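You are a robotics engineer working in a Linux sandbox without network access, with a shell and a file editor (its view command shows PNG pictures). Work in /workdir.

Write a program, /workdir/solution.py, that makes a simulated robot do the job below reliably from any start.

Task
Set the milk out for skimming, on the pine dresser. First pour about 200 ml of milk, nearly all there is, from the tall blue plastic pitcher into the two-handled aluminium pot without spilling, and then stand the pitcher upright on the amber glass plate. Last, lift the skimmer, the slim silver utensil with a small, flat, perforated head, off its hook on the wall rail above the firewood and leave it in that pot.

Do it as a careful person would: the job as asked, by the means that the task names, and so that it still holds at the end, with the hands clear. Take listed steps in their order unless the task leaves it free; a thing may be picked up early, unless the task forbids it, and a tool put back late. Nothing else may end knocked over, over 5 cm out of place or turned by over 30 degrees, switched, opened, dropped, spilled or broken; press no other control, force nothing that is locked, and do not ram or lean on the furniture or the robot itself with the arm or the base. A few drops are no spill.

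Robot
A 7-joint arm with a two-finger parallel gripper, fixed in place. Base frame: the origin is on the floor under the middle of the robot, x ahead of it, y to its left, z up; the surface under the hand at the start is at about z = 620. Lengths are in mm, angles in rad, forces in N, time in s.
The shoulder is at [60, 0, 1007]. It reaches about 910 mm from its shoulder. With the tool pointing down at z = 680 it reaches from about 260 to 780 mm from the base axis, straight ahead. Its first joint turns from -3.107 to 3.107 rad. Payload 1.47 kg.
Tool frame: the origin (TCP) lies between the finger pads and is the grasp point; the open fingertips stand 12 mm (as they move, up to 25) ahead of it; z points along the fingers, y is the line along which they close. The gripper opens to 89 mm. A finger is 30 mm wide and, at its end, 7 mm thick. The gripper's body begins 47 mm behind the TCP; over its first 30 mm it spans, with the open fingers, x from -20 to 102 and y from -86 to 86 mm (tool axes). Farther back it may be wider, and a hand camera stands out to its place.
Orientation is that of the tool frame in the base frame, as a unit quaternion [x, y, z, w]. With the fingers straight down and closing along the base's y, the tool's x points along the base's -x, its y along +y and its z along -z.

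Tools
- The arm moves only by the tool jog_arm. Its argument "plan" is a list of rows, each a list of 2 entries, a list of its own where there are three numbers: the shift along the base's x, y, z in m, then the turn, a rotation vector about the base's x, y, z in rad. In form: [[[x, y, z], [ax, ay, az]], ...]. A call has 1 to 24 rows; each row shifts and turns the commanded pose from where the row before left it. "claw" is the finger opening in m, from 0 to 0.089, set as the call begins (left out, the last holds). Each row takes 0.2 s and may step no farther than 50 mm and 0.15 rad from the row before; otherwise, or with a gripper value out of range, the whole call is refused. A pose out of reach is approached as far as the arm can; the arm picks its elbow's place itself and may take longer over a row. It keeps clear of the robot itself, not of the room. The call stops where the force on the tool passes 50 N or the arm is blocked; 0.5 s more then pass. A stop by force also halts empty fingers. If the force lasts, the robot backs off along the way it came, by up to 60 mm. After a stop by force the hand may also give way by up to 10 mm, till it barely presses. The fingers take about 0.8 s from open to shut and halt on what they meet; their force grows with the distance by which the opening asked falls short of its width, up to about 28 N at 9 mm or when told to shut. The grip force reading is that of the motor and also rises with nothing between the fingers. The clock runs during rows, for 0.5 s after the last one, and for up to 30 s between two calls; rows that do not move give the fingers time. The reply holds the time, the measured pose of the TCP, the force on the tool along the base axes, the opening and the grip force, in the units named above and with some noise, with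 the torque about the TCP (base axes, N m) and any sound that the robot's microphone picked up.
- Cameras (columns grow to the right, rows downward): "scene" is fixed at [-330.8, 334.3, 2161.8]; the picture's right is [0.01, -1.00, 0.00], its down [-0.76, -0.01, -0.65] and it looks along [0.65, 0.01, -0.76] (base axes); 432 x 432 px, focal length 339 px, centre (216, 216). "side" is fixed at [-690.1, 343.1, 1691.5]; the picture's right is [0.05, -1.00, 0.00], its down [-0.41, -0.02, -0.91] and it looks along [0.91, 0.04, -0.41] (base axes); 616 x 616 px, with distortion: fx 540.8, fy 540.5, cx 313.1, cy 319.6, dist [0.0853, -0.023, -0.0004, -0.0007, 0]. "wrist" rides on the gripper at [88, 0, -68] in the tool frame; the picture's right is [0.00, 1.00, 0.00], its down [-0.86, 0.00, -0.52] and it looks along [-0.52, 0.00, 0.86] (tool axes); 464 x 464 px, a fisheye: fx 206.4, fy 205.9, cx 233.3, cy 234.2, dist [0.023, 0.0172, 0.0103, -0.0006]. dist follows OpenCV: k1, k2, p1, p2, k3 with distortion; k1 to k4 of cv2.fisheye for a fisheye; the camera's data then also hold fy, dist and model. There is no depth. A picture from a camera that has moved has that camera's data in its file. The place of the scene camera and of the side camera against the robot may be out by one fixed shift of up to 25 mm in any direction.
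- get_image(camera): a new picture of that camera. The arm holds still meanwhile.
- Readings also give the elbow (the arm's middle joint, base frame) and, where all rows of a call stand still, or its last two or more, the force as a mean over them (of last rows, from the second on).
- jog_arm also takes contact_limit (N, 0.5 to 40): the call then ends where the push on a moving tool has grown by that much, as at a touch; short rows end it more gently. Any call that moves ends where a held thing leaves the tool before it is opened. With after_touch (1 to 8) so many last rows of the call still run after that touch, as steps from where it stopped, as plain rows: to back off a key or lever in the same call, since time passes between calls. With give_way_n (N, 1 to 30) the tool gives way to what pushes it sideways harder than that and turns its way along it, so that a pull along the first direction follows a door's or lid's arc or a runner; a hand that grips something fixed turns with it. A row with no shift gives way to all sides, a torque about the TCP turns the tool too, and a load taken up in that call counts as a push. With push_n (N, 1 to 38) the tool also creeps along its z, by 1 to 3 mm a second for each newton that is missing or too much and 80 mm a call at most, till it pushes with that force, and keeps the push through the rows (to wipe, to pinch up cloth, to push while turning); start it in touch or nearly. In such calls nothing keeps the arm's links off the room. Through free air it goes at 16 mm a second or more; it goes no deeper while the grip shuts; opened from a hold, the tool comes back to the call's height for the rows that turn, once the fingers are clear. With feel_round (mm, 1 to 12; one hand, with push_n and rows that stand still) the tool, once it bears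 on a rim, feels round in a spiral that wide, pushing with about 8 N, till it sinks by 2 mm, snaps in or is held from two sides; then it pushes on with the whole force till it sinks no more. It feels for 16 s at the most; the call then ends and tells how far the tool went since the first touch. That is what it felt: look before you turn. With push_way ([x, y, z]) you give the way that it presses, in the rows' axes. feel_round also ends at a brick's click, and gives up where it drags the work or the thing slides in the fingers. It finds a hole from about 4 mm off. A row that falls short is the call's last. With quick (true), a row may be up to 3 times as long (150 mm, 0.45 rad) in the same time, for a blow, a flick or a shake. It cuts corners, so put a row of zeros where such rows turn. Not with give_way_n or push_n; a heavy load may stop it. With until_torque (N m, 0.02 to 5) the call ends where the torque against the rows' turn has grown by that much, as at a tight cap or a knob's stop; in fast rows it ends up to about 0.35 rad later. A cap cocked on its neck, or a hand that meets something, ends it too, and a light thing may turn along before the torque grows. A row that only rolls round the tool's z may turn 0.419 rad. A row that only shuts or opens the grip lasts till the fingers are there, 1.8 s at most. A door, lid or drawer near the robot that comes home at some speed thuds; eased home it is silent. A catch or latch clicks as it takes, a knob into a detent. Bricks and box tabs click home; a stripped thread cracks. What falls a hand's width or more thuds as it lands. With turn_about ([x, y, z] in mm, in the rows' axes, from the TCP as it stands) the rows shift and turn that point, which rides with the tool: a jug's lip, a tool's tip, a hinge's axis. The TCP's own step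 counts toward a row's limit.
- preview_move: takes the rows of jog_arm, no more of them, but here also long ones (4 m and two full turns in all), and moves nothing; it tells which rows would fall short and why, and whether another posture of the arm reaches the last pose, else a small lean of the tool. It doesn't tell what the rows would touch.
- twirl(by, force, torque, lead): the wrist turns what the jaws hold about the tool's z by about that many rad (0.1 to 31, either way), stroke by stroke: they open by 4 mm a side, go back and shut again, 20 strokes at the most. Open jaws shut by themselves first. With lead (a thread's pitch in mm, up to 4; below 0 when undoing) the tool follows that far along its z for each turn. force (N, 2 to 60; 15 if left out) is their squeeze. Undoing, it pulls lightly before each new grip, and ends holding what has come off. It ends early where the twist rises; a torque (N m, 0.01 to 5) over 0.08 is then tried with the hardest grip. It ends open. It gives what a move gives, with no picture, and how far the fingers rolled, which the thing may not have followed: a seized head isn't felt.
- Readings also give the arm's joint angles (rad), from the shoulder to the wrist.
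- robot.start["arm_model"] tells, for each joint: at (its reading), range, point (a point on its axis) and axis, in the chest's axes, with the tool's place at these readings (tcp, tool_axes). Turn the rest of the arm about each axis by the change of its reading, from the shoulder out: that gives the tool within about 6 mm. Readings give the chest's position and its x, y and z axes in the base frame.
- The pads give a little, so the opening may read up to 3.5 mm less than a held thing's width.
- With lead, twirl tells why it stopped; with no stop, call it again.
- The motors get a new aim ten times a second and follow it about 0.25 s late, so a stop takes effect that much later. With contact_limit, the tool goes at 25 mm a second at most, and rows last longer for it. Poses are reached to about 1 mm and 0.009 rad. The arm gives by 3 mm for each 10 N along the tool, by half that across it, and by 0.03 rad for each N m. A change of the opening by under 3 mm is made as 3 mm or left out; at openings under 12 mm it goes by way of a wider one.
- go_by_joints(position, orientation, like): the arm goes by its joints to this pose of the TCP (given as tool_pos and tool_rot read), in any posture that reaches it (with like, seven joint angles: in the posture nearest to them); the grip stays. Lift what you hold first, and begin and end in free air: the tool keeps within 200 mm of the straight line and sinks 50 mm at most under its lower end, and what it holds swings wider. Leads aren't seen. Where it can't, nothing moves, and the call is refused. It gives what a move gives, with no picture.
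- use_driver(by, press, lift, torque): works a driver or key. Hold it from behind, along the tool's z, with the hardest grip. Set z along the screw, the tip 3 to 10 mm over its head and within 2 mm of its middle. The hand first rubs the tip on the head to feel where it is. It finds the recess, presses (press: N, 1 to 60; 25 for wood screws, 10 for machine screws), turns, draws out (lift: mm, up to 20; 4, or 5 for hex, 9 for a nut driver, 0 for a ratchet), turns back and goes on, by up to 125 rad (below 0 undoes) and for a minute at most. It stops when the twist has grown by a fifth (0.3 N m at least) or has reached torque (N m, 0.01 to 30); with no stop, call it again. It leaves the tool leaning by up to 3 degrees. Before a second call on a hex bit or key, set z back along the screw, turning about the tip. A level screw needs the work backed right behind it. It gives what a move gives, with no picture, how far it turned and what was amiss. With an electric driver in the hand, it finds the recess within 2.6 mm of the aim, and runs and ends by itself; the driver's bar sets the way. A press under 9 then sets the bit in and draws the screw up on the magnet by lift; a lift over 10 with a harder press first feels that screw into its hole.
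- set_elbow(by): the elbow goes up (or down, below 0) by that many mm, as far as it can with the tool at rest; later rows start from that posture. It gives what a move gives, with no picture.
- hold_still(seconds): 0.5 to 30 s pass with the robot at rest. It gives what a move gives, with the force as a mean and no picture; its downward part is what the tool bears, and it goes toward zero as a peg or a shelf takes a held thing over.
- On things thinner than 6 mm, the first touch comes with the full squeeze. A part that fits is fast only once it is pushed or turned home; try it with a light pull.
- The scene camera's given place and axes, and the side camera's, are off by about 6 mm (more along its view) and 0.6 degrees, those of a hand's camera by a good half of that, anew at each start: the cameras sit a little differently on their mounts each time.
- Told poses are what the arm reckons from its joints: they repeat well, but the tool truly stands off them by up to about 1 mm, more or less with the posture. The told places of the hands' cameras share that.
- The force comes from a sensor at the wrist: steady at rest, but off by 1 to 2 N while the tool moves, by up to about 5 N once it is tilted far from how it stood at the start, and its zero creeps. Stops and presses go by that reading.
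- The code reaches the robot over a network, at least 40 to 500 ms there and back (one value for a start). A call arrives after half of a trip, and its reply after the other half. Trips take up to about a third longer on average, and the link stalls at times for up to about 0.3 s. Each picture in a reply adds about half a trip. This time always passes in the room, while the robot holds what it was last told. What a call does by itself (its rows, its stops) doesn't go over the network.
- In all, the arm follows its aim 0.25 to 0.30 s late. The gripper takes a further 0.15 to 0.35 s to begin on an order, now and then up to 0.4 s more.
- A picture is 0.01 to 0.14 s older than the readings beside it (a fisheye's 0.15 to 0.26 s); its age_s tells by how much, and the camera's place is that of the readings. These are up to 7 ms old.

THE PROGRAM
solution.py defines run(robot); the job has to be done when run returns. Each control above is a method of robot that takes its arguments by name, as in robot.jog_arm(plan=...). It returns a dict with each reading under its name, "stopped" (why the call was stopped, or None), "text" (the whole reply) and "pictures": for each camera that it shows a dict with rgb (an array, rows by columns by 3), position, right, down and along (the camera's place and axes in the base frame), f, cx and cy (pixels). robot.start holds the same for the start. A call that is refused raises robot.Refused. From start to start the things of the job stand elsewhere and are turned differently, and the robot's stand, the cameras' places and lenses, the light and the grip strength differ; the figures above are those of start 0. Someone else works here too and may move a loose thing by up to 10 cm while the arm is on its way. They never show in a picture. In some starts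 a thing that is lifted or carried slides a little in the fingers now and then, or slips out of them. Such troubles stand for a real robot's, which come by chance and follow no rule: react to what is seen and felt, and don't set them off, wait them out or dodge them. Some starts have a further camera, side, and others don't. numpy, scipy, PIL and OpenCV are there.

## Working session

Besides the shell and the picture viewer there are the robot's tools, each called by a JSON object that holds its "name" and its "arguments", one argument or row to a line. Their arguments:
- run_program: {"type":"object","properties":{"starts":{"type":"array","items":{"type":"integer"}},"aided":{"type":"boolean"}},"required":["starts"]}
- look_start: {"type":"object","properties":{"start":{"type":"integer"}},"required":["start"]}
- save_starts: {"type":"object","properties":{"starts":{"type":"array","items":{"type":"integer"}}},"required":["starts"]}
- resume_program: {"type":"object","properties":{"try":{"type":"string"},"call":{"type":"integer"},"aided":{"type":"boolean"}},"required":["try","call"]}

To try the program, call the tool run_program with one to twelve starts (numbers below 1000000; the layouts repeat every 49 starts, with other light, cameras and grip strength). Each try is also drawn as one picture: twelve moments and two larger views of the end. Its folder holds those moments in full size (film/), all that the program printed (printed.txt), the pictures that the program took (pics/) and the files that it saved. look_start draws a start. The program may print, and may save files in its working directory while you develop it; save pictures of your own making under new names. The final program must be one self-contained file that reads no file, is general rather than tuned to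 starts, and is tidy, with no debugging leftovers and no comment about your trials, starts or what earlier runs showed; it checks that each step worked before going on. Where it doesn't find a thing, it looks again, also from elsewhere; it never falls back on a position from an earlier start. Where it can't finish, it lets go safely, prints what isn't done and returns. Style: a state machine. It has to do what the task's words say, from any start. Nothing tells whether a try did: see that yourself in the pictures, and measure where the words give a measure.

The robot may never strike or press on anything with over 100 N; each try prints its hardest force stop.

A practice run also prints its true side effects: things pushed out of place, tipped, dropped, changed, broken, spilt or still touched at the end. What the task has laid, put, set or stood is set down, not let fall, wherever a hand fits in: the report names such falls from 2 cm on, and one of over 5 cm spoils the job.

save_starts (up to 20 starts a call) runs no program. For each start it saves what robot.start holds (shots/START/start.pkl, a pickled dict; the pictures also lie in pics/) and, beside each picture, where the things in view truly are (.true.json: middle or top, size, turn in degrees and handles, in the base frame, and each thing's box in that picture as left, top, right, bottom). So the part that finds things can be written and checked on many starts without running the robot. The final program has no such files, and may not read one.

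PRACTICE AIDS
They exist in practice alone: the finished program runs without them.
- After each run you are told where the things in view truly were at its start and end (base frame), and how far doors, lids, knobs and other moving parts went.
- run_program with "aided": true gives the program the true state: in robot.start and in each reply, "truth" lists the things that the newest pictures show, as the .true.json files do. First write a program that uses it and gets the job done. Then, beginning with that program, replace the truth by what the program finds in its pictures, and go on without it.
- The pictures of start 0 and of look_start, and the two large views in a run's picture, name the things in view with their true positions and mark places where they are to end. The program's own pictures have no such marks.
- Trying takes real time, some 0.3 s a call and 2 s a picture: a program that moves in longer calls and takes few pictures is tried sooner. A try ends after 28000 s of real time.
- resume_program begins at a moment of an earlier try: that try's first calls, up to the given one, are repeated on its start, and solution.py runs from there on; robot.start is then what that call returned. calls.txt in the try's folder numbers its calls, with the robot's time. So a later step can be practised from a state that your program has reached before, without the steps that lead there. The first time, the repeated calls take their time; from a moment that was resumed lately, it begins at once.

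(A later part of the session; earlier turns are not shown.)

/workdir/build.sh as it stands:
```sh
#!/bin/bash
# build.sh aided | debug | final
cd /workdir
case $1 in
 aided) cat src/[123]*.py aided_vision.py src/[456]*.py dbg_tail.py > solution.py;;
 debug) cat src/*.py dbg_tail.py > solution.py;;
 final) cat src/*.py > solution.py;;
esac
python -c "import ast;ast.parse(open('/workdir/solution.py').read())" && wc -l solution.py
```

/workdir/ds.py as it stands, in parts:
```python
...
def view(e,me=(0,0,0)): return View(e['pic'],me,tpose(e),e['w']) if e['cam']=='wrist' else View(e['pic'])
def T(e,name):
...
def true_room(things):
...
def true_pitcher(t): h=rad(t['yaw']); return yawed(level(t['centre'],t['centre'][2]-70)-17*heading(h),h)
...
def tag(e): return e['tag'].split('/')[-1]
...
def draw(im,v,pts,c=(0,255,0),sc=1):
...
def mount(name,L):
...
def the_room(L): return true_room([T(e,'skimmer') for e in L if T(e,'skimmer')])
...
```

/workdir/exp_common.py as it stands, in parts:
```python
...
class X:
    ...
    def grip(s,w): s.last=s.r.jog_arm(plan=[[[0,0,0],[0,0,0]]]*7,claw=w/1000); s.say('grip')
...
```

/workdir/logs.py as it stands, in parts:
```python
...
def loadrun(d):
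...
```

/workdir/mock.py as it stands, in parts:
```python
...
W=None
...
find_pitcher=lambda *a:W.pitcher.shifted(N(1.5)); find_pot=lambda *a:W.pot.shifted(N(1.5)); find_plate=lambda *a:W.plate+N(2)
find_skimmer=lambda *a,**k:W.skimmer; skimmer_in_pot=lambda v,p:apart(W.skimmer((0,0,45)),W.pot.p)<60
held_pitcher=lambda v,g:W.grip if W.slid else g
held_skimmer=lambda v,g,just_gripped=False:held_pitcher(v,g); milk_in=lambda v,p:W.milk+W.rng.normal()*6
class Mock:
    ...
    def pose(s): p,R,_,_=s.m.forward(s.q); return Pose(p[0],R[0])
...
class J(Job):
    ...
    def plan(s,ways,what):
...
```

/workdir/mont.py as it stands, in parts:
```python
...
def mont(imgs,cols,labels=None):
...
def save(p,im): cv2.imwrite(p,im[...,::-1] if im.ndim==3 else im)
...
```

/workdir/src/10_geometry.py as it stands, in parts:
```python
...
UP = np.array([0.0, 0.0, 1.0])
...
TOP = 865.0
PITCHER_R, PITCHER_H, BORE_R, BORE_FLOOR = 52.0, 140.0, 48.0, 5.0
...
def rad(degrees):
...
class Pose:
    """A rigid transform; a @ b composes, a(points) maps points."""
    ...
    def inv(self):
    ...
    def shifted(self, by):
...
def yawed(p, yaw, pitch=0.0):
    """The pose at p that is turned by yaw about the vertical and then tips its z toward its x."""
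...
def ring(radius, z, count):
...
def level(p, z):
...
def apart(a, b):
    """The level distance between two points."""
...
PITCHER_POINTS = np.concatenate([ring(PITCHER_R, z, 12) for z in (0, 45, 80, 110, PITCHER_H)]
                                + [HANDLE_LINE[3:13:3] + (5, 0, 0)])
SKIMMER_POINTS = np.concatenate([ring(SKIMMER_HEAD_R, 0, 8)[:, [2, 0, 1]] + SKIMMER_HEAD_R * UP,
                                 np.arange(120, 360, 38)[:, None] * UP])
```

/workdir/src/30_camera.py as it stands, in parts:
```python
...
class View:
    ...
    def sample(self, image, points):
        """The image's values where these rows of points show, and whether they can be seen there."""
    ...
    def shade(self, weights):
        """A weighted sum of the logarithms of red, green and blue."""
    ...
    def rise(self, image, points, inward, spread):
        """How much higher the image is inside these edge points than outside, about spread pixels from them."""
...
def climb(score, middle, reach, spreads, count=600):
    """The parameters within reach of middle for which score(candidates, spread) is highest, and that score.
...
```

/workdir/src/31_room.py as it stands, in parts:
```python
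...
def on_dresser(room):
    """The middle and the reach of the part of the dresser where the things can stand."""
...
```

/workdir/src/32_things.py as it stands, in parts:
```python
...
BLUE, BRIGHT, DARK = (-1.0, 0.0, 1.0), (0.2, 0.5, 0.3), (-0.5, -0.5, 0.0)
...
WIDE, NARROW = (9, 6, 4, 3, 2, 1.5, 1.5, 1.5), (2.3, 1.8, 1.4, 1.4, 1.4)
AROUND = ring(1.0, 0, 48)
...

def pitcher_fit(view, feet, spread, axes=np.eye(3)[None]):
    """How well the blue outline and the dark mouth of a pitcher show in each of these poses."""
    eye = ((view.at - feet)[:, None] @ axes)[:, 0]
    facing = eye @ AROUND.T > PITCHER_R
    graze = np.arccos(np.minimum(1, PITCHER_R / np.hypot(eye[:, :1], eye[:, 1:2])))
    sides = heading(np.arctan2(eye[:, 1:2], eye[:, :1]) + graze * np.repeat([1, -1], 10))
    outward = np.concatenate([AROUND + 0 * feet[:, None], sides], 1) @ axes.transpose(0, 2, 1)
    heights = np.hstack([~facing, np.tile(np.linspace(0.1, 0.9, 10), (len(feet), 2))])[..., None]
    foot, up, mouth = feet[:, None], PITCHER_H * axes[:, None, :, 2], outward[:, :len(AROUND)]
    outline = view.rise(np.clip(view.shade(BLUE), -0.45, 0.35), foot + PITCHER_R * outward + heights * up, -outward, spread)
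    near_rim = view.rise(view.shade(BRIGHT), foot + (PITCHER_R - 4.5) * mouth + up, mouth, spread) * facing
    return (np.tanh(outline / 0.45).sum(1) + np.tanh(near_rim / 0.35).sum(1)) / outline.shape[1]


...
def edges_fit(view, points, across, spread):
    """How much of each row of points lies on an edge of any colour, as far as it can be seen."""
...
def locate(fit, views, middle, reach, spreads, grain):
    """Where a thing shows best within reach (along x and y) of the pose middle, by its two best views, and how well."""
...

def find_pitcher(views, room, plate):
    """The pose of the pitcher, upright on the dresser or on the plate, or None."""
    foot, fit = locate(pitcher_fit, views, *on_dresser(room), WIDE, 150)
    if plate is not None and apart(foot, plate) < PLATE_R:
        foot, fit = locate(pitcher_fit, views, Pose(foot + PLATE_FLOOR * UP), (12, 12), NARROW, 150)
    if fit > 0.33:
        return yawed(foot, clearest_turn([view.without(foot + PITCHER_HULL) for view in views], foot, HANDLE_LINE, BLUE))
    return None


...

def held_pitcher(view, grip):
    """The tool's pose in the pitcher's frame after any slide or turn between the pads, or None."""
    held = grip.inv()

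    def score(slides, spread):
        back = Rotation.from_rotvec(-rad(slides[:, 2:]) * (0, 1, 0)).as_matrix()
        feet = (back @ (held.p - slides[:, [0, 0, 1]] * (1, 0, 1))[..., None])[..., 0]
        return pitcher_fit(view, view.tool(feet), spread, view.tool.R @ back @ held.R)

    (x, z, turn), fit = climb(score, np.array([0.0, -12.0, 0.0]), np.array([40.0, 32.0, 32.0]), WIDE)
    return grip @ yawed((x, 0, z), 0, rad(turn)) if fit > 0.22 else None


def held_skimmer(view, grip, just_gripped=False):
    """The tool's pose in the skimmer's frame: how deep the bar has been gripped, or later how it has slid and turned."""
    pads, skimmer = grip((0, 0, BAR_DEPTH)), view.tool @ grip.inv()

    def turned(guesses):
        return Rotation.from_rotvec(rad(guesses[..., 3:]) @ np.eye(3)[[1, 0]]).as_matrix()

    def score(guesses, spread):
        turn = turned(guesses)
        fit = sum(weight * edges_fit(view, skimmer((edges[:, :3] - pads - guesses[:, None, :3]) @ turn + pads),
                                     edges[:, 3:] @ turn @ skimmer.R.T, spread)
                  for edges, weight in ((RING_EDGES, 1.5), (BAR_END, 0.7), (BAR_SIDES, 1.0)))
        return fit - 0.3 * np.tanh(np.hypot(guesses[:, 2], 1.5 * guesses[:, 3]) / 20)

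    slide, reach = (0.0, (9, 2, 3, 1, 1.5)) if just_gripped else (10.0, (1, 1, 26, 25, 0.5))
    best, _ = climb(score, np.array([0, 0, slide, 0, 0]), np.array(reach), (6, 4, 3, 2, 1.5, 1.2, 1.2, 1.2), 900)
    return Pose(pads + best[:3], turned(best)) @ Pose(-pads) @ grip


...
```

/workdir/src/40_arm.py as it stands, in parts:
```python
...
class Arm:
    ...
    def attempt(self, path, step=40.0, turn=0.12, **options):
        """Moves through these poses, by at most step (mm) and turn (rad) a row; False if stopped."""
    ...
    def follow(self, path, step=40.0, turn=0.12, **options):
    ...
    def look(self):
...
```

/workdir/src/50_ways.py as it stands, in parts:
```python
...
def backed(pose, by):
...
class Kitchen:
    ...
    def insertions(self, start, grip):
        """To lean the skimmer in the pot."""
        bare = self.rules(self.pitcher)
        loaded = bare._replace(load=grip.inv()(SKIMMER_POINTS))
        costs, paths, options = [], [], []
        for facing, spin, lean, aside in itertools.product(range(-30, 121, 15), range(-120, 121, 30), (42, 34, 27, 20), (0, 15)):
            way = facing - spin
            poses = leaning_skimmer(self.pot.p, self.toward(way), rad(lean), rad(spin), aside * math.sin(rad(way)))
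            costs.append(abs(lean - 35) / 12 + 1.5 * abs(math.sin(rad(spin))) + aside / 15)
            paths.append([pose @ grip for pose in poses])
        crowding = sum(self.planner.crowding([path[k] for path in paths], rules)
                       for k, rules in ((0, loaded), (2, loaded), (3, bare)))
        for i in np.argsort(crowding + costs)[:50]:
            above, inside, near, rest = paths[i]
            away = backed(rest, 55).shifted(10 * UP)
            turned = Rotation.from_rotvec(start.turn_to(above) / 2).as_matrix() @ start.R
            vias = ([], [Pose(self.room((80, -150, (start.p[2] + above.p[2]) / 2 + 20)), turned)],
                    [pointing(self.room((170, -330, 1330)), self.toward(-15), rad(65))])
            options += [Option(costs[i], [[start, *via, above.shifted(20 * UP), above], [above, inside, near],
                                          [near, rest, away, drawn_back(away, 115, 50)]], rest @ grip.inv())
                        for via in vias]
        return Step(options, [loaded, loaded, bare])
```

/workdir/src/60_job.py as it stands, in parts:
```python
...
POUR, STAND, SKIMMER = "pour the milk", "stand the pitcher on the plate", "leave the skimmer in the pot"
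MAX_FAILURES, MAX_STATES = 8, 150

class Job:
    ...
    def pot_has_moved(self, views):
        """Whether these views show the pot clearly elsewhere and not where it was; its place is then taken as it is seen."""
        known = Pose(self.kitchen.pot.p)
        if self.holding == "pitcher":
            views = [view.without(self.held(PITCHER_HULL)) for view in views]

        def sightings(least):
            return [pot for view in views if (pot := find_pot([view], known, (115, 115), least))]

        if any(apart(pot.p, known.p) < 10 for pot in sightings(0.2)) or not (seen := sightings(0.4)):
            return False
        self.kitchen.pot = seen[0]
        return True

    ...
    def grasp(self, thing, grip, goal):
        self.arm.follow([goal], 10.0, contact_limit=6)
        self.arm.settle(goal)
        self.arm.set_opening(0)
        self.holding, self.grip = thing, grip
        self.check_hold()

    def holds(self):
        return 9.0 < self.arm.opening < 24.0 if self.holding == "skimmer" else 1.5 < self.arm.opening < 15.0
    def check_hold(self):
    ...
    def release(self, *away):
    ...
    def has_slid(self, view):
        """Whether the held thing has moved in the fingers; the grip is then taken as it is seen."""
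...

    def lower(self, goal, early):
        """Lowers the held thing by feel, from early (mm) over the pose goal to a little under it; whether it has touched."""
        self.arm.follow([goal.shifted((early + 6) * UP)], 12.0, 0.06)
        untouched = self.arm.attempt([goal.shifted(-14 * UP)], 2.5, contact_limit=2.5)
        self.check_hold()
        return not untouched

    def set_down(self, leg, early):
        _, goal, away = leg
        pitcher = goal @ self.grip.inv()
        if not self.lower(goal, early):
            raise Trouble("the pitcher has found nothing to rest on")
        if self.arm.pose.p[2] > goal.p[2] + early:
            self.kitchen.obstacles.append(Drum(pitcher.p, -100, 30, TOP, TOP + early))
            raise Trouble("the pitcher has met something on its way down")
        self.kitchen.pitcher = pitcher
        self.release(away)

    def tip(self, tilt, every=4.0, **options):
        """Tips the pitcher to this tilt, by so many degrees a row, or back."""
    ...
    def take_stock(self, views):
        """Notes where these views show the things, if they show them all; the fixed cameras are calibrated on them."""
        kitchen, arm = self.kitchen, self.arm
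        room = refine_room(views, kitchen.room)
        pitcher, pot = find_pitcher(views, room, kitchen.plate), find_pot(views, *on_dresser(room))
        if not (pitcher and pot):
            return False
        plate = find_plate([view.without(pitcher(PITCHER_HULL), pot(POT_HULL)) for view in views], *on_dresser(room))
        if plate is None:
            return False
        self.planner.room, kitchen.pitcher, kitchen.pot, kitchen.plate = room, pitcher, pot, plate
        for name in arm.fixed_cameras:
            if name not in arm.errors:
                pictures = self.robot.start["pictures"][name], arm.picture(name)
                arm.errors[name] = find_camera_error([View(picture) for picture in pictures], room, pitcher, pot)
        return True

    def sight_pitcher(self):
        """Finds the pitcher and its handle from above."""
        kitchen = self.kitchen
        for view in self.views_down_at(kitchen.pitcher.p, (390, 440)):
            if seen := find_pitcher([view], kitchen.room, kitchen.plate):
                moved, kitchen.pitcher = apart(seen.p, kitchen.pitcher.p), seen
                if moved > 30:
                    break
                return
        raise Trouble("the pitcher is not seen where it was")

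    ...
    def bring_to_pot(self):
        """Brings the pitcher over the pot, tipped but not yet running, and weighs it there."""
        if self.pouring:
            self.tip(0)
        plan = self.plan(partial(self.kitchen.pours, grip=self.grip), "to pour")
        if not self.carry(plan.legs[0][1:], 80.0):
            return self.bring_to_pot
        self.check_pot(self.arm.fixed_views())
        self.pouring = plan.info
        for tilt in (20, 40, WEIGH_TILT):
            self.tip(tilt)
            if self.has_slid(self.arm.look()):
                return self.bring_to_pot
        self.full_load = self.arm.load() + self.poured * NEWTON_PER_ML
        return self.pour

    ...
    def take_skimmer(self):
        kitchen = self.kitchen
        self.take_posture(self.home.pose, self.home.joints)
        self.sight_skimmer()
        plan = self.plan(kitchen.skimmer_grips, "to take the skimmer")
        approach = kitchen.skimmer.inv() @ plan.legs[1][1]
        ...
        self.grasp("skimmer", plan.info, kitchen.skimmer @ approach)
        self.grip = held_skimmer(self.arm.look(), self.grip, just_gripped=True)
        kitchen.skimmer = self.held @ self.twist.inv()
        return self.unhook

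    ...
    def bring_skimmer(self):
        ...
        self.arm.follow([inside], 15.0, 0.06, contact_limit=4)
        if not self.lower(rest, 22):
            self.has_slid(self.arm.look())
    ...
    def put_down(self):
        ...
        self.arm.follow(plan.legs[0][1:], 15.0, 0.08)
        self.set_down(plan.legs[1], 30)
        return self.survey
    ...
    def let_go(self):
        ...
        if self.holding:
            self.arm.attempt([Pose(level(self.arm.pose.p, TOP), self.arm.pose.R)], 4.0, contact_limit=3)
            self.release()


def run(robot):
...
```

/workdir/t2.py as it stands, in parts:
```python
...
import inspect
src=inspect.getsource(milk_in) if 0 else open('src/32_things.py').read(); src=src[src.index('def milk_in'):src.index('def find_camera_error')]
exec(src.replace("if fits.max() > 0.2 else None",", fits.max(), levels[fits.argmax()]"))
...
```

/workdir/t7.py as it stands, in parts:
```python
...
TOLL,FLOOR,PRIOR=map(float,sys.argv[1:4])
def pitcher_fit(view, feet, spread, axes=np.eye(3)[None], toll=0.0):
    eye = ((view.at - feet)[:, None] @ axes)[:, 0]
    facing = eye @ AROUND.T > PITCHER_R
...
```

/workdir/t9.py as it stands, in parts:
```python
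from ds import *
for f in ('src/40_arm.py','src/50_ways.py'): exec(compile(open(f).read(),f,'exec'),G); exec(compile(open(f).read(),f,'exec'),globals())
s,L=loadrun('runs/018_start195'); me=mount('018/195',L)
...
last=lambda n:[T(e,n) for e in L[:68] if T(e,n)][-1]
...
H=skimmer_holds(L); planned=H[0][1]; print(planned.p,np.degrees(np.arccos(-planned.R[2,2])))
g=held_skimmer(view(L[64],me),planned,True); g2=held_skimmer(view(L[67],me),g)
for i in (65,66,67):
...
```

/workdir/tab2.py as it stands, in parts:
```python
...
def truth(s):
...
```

```bash
cd /workdir; python - <<'E'
p='src/32_things.py'; s=open(p).read()
def rep(a,b,n=1):
    global s
    assert s.count(a)==n,(a,s.count(a)); s=s.replace(a,b)
rep('''def pitcher_fit(view, feet, spread, axes=np.eye(3)[None]):
    """How well the blue outline and the dark mouth of a pitcher show in each of these poses."""''',
'''def pitcher_fit(view, feet, spread, axes=np.eye(3)[None], toll=0.0):
    """How well the blue outline and the dark mouth of a pitcher show in each of these poses, less a toll on what is in view."""''')
rep('''    outline = view.rise(np.clip(view.shade(BLUE), -0.45, 0.35), foot + PITCHER_R * outward + heights * up, -outward, spread)
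''','''    points = foot + PITCHER_R * outward + heights * up
    outline = view.rise(np.clip(view.shade(BLUE), -0.45, 0.35), points, -outward, spread)
''')
rep('''    return (np.tanh(outline / 0.45).sum(1) + np.tanh(near_rim / 0.35).sum(1)) / outline.shape[1]
''','''    in_view = toll and view.sample(view.clear, points)[1].sum(1) + np.count_nonzero(near_rim, 1)
    return (np.tanh(outline / 0.45).sum(1) + np.tanh(near_rim / 0.35).sum(1) - toll * in_view) / outline.shape[1]
''')
a=s.index("def held_pitcher"); b=s.index("def held_skimmer")
s=s[:a]+'''def held_pitcher(view, grip, just_gripped=False):
    """The tool's pose in the pitcher's frame: just where it has gripped, or later after any slide or turn; or None."""
    held, floor_shows = grip.inv(), math.hypot(*grip.p[:2]) > PITCHER_R + 12

    def score(slides, spread):
        back = Rotation.from_rotvec(-rad(slides[:, 3:]) * (0, 1, 0)).as_matrix()
        feet, axes = view.tool((back @ (held.p - slides[:, :3])[..., None])[..., 0]), view.tool.R @ back @ held.R
        fit, out = pitcher_fit(view, feet, spread, axes, toll=0.25), AROUND[::2] @ axes.transpose(0, 2, 1)
        if floor_shows:
            fit += 0.2 * edges_fit(view, feet[:, None] + BORE_R * out + (BORE_FLOOR + 2) * axes[:, None, :, 2], out, spread)
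        return fit - 0.1 * (not just_gripped) * np.tanh(np.linalg.norm(slides * (1, 1, 1, 2), axis=1) / 25)

    slide, reach = (0.0, (7, 4, 7, 0.1)) if just_gripped else (-12.0, (40, 0.5, 32, 32))
    best, fit = climb(score, np.array([0, 0, slide, 0]), np.array(reach), WIDE)
    return grip @ yawed(best[:3], 0, rad(best[3])) if fit > 0 else None


'''+s[b:]
rep("else (10.0, (1, 1, 26, 25, 0.5))","else (17.0, (1, 1, 19, 25, 0.5))")
open(p,'w').write(s)
E
cat > t8.py <<'E'
from ds import *
ims=[]
for run,tags in [('018_start160',None),('018_start171',None),('016_start111',None)]:
    s,L=loadrun('runs/'+run); me=mount(run,L); room=the_room(L) if any(T(e,'skimmer') for e in L) else None
    if room is None: room=true_room([tab2.truth(int(run[9:])%49)['skimmer']|{'name':'skimmer'}])
    for i,e in enumerate(L):
        if e['cam']=='wrist' and tag(e) in('sight_pitcher','take_pitcher','survey') and T(e,'pitcher'):
            v=view(e,me); P=true_pitcher(T(e,'pitcher')); foot,fit=locate(pitcher_fit,[v],*on_dresser(room),WIDE,150)
            _,tf=locate(pitcher_fit,[v],Pose(P.p),(8,8),NARROW,150)
            print(run,i,tag(e),'err %.0f fit %.2f true fit %.2f'%(apart(foot,P.p),fit,tf))
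            if tag(e)=='sight_pitcher' and (apart(foot,P.p)>9 or fit<.35):
                im=e['pic']['rgb'].copy(); pts=np.vstack([ring(52,0,60),ring(52,140,60)]); draw(im,v,P(pts)); draw(im,v,foot+pts,(255,0,0)); ims.append(im)
save('v/a.png',mont(ims,4))
E
python t8.py
```

```text
018_start160 5 survey err 4 fit 1.11 true fit 1.10
018_start160 6 survey err 6 fit 1.03 true fit 1.03
018_start160 9 sight_pitcher err 97 fit 0.21 true fit 0.60
018_start160 10 sight_pitcher err 5 fit 0.41 true fit 0.64
018_start160 11 survey err 4 fit 1.10 true fit 1.09
018_start160 12 survey err 6 fit 1.03 true fit 1.04
018_start160 13 sight_pitcher err 3 fit 0.59 true fit 0.60
018_start160 14 take_pitcher err 2 fit 0.89 true fit 0.87
018_start171 5 survey err 4 fit 1.13 true fit 1.12
018_start171 6 survey err 5 fit 1.01 true fit 0.99
018_start171 9 sight_pitcher err 4 fit 0.60 true fit 0.61
018_start171 10 take_pitcher err 2 fit 0.89 true fit 0.87
018_start171 31 sight_pitcher err 3 fit 0.56 true fit 0.60
018_start171 32 sight_pitcher err 4 fit 0.63 true fit 0.63
018_start171 33 survey err 4 fit 1.10 true fit 1.09
018_start171 34 survey err 5 fit 1.06 true fit 1.04
018_start171 35 sight_pitcher err 4 fit 0.64 true fit 0.63
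018_start171 36 take_pitcher err 2 fit 0.99 true fit 0.97
018_start171 38 survey err 4 fit 1.13 true fit 1.12
018_start171 39 survey err 5 fit 1.06 true fit 1.04
018_start171 40 sight_pitcher err 3 fit 0.63 true fit 0.63
018_start171 41 take_pitcher err 2 fit 0.99 true fit 0.97
018_start171 50 survey err 8 fit 1.12 true fit 1.07
018_start171 51 survey err 9 fit 1.02 true fit 1.00
016_start111 5 survey err 3 fit 1.06 true fit 1.04
016_start111 6 survey err 4 fit 0.99 true fit 0.97
016_start111 9 sight_pitcher err 1 fit 0.59 true fit 0.59
016_start111 10 sight_pitcher err 2 fit 0.60 true fit 0.60
016_start111 11 survey err 3 fit 1.06 true fit 1.05
016_start111 12 survey err 4 fit 0.96 true fit 0.94
016_start111 13 sight_pitcher err 2 fit 0.61 true fit 0.60
016_start111 14 take_pitcher err 2 fit 0.78 true fit 0.76
016_start111 38 sight_pitcher err 2 fit 0.53 true fit 0.54
016_start111 39 take_pitcher err 1 fit 0.89 true fit 0.86
016_start111 49 survey err 12 fit 1.11 true fit 1.06
016_start111 50 survey err 12 fit 0.99 true fit 0.95
```

View /workdir/v/a.png

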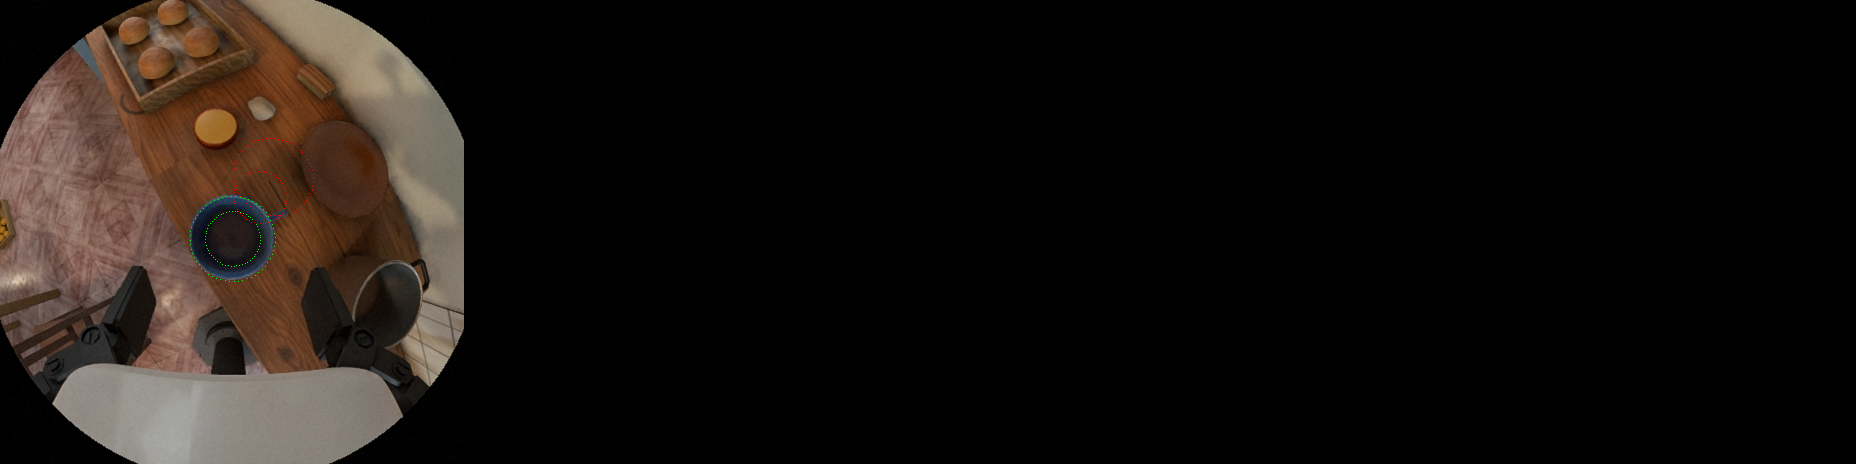

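```bash
cd /workdir; python - <<'E'
def rep(a,b,n=1):
    global s
    assert s.count(a)==n,(a,s.count(a)); s=s.replace(a,b)
p='src/32_things.py'; s=open(p).read()
rep('''def find_pitcher(views, room, plate):
    """The pose of the pitcher, upright on the dresser or on the plate, or None."""
    foot, fit = locate(pitcher_fit, views, *on_dresser(room), WIDE, 150)
''','''def find_pitcher(views, room, plate, last):
    """The pose of the pitcher, upright on the dresser or on the plate, or None; its last place is searched most closely."""
    areas = [on_dresser(room)] + ([(Pose(level(last.p, TOP)), (25, 25))] if last else [])
    foot, fit = max((locate(pitcher_fit, views, *area, WIDE, 150) for area in areas), key=lambda found: found[1])
''')
open(p,'w').write(s)

p='src/60_job.py'; s=open(p).read()
rep("find_pitcher(views, room, kitchen.plate), find_pot","find_pitcher(views, room, kitchen.plate, kitchen.pitcher), find_pot")
rep("find_pitcher([view], kitchen.room, kitchen.plate)","find_pitcher([view], kitchen.room, kitchen.plate, kitchen.pitcher)",2)
rep('''        self.holding, self.grip = thing, grip
        self.check_hold()
''','''        self.holding, self.grip = thing, grip
        self.check_hold()
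        self.grip = self.seen = GRIP_FINDERS[thing](self.arm.look(), grip, just_gripped=True) or grip
''')
rep('''        self.grip = held_skimmer(self.arm.look(), self.grip, just_gripped=True)
''','')
rep('''        if self.holding == "pitcher":
            self.seen, points, least = held_pitcher(view, self.grip), PITCHER_POINTS, 10
        else:
            self.seen, points, least = held_skimmer(view, self.grip), SKIMMER_POINTS, 12
        if not self.seen:
''','''        points, least = (PITCHER_POINTS, 10) if self.holding == "pitcher" else (SKIMMER_POINTS, 12)
        self.seen = GRIP_FINDERS[self.holding](view, self.grip)
        if not self.seen:
''')
rep('''MAX_FAILURES, MAX_STATES''','''GRIP_FINDERS = {"pitcher": held_pitcher, "skimmer": held_skimmer}
MAX_FAILURES, MAX_STATES''')
rep('''    def lower(self, goal, early):
        """Lowers the held thing by feel, from early (mm) over the pose goal to a little under it; whether it has touched."""
        self.arm.follow([goal.shifted((early + 6) * UP)], 12.0, 0.06)
        untouched = self.arm.attempt([goal.shifted(-14 * UP)], 2.5, contact_limit=2.5)
''','''    def lower(self, goal, early, late):
        """Lowers the held thing by feel, from early (mm) over the pose goal to late under it; whether it has touched."""
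        self.arm.follow([goal.shifted((early + 6) * UP)], 12.0, 0.06)
        untouched = self.arm.attempt([goal.shifted(-late * UP)], 2.5, contact_limit=2.5)
''')
rep('''    def set_down(self, leg, early):
        _, goal, away = leg
        pitcher = goal @ self.grip.inv()
        if not self.lower(goal, early):
''','''    def set_down(self, leg, early, late=14):
        _, goal, away = leg
        pitcher = goal @ self.grip.inv()
        if not self.lower(goal, early, late):
''')
rep("self.lower(rest, 22)","self.lower(rest, 22, 14)")
rep('''        if self.pouring:
            self.tip(0, contact_limit=8)
''','''        with suppress(Trouble):
            self.has_slid(self.arm.look())
        if self.pouring:
            self.tip(0, contact_limit=8)
''')
rep("self.set_down(plan.legs[1], 30)","self.set_down(plan.legs[1], 30, 50)")
rep('''contact_limit=3)
            self.release()
''','''contact_limit=3)
            self.release()
            self.arm.attempt([backed(self.arm.pose, 60)], 10.0, contact_limit=8)
''')
open(p,'w').write(s)

p='src/50_ways.py'; s=open(p).read()
rep('''        for facing, spin, lean, aside in itertools.product(range(-30, 121, 15), range(-120, 121, 30), (42, 34, 27, 20), (0, 15)):
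''','''        for facing, spin, lean, (aside, short) in itertools.product(range(-30, 121, 15), range(-120, 121, 30), (42, 34, 27, 20),
                                                                    ((0, 0), (15, 0), (0, 14))):
''')
rep('''aside / 15)
            paths.append([pose @ grip for pose in poses])
''','''aside / 15 + short / 2)
            paths.append([pose.shifted(short * UP) @ grip for pose in poses])
''')
rep("np.argsort(crowding + costs)[:50]","np.argsort(crowding + costs)[:70]")
rep('"""To lean the skimmer in the pot."""','"""To lean the skimmer in the pot; where the hand comes close to the rim, the last bit is left to the feel."""')
open(p,'w').write(s)
p='mock.py'; s=open(p).read()
rep("held_pitcher=lambda v,g:W.grip if W.slid else g","held_pitcher=lambda v,g,just_gripped=False:W.grip if W.slid else g")
rep("held_skimmer=lambda v,g,just_gripped=False:held_pitcher(v,g);","held_skimmer=held_pitcher; GRIP_FINDERS=dict(pitcher=held_pitcher,skimmer=held_pitcher);")
open(p,'w').write(s)
E
sed -i 's/g2=held_skimmer(view(L\[67\],me),g)/g2=g.shifted(-10*UP)@yawed((0,0,0),0,rad(-5))/' t9.py; python t9.py | cut -c1-250
```

```text
pot [157.3  88.1 865. ] shoulder [-230.9  -82.4 1007. ] pit [346.7 409.9 869. ]
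[ -7.8   0.  184.1] 104.00000000000001
65 ok [ 0.8  0.2 -1.1  1.3  1.7  0.9 -1.4] 104 [(8, 34, 90, 3), (8, 34, 105, 3), (8, 34, 75, 3), (8, 34, 90, 4), (8, 34, 105, 4), (8, 34, 75, 4)]
65 false [ 0.8  0.2 -1.1  1.3  1.7  0.9 -1.4] 113 [(9, 27, 90, 3), (9, 27, 105, 3), (9, 27, 75, 3), (9, 27, 90, 4), (9, 27, 105, 4), (9, 27, 60, 3)]
66 ok [ 1.  -0.5 -0.7  1.9  1.2  0.9 -1.6] 112 [(8, 34, 90, 3), (8, 34, 75, 3), (8, 34, 105, 3), (8, 34, 90, 4), (8, 34, 75, 4), (8, 34, 60, 3)]
66 false [ 1.  -0.5 -0.7  1.9  1.2  0.9 -1.6] 113 [(9, 27, 90, 3), (9, 27, 75, 3), (9, 27, 105, 3), (9, 27, 90, 4), (9, 27, 75, 4), (9, 27, 60, 3)]
67 ok [ 1.1 -0.6 -0.5  2.1  1.1  1.1 -1.6] 108 [(8, 34, 90, 3), (8, 34, 75, 3), (8, 34, 105, 3), (8, 34, 60, 3), (8, 34, 90, 4), (8, 34, 75, 4)]
67 false [ 1.1 -0.6 -0.5  2.1  1.1  1.1 -1.6] 110 [(9, 27, 90, 3), (9, 27, 75, 3), (9, 27, 105, 3), (9, 27, 60, 3), (9, 27, 90, 4), (9, 27, 75, 4)]
ok [(None, 36), ('leg1 joint7', 14), ('leg0 joint7', 11), ('leg2 drum75/hand7', 5), ('leg0 joint5', 3), ('leg0 load box2', 1)] [['leg0: box2/hand1 55 load 45 j4 0.76 v0.07', 'leg1: drum75/hand7 24 load 17 j4 0.59 v0.11', 'leg2: drum75/hand7 12 load 9
false [(None, 37), ('leg1 joint7', 18), ('leg0 joint7', 5), ('leg0 joint5', 2), ('leg1 joint5', 2), ('leg0 drum12/fore180', 2)] [['leg0: box2/hand1 57 load 45 j4 0.77 v0.06', 'leg1: drum75/hand7 22 load 17 j4 0.59 v0.10', 'leg2: drum75/hand7 10 load 
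```

```bash
cd /workdir; sed -i 's/rad(-5))/rad(5))/' t9.py; python t9.py | grep "^67" | cut -c1-200; ./build.sh debug; (timeout 560 python mock.py events 2>&1 > v/mock_events.txt; cut -c1-330 v/mock_events.txt | grep -E "FAIL|not done|Error" )
```

```text
67 ok [ 1.1 -0.6 -0.5  2.1  1.1  1.1 -1.6] 108 [(8, 34, 90, 3), (8, 34, 75, 3), (8, 34, 105, 3), (8, 34, 60, 3), (8, 34, 90, 4), (8, 34, 75, 4)]
67 false [ 1.1 -0.6 -0.5  2.1  1.1  1.1 -1.6] 14 [(17, 34, 90, 3), (17, 34, 75, 3), (17, 34, 105, 3), (17, 34, 60, 3), (17, 34, 90, 4), (17, 34, 75, 4)]
1581 solution.py
16 rim 5 pour 0 <slide> pour 0 <slide> down 3 FAIL(to the handle) rim 8 asid 3 hand 9 plat 1 [J2.1] skim 12 pot 3 L34 w105 v3 q0.3 <slide> pot 1 L34 w120 v3 q1.2 15s p67 ml212 ['set_aside: the pitcher is about to slip out']
21 rim 5 pour 0 <slide> pour 0 <slide> pour 0 <slide> down 5 FAIL(to the handle) <pot to 142,133> rim 8 FAIL(to the handle) rim 8 asid 3 [J1.7] hand 4 plat 2 <slide> plat 5 [J2.4] skim 8 pot 1 L34 w105 v3 q0.4 30s p72 ml195 ['set_aside: the pitcher is about to slip out', 'take_by_rim: the pot is not where it was']
38 rim 5 pour 0 <slide> FAIL(to pour) down 1 rim 5 pour 1 <slide> pour 0 <slide> down 2 <pot to 93,87> rim 6 pour 1 <slide> pour 0 asid 3 hand 3 plat 0 [J2.2] skim 7 pot 0 L34 w120 v3 q0.3 17s p100 ml206 ['bring_to_pot: the pitcher is about to slip out']
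```

```bash
cd /workdir; wc -l v/mock_events.txt
```

```text
49 v/mock_events.txt
```

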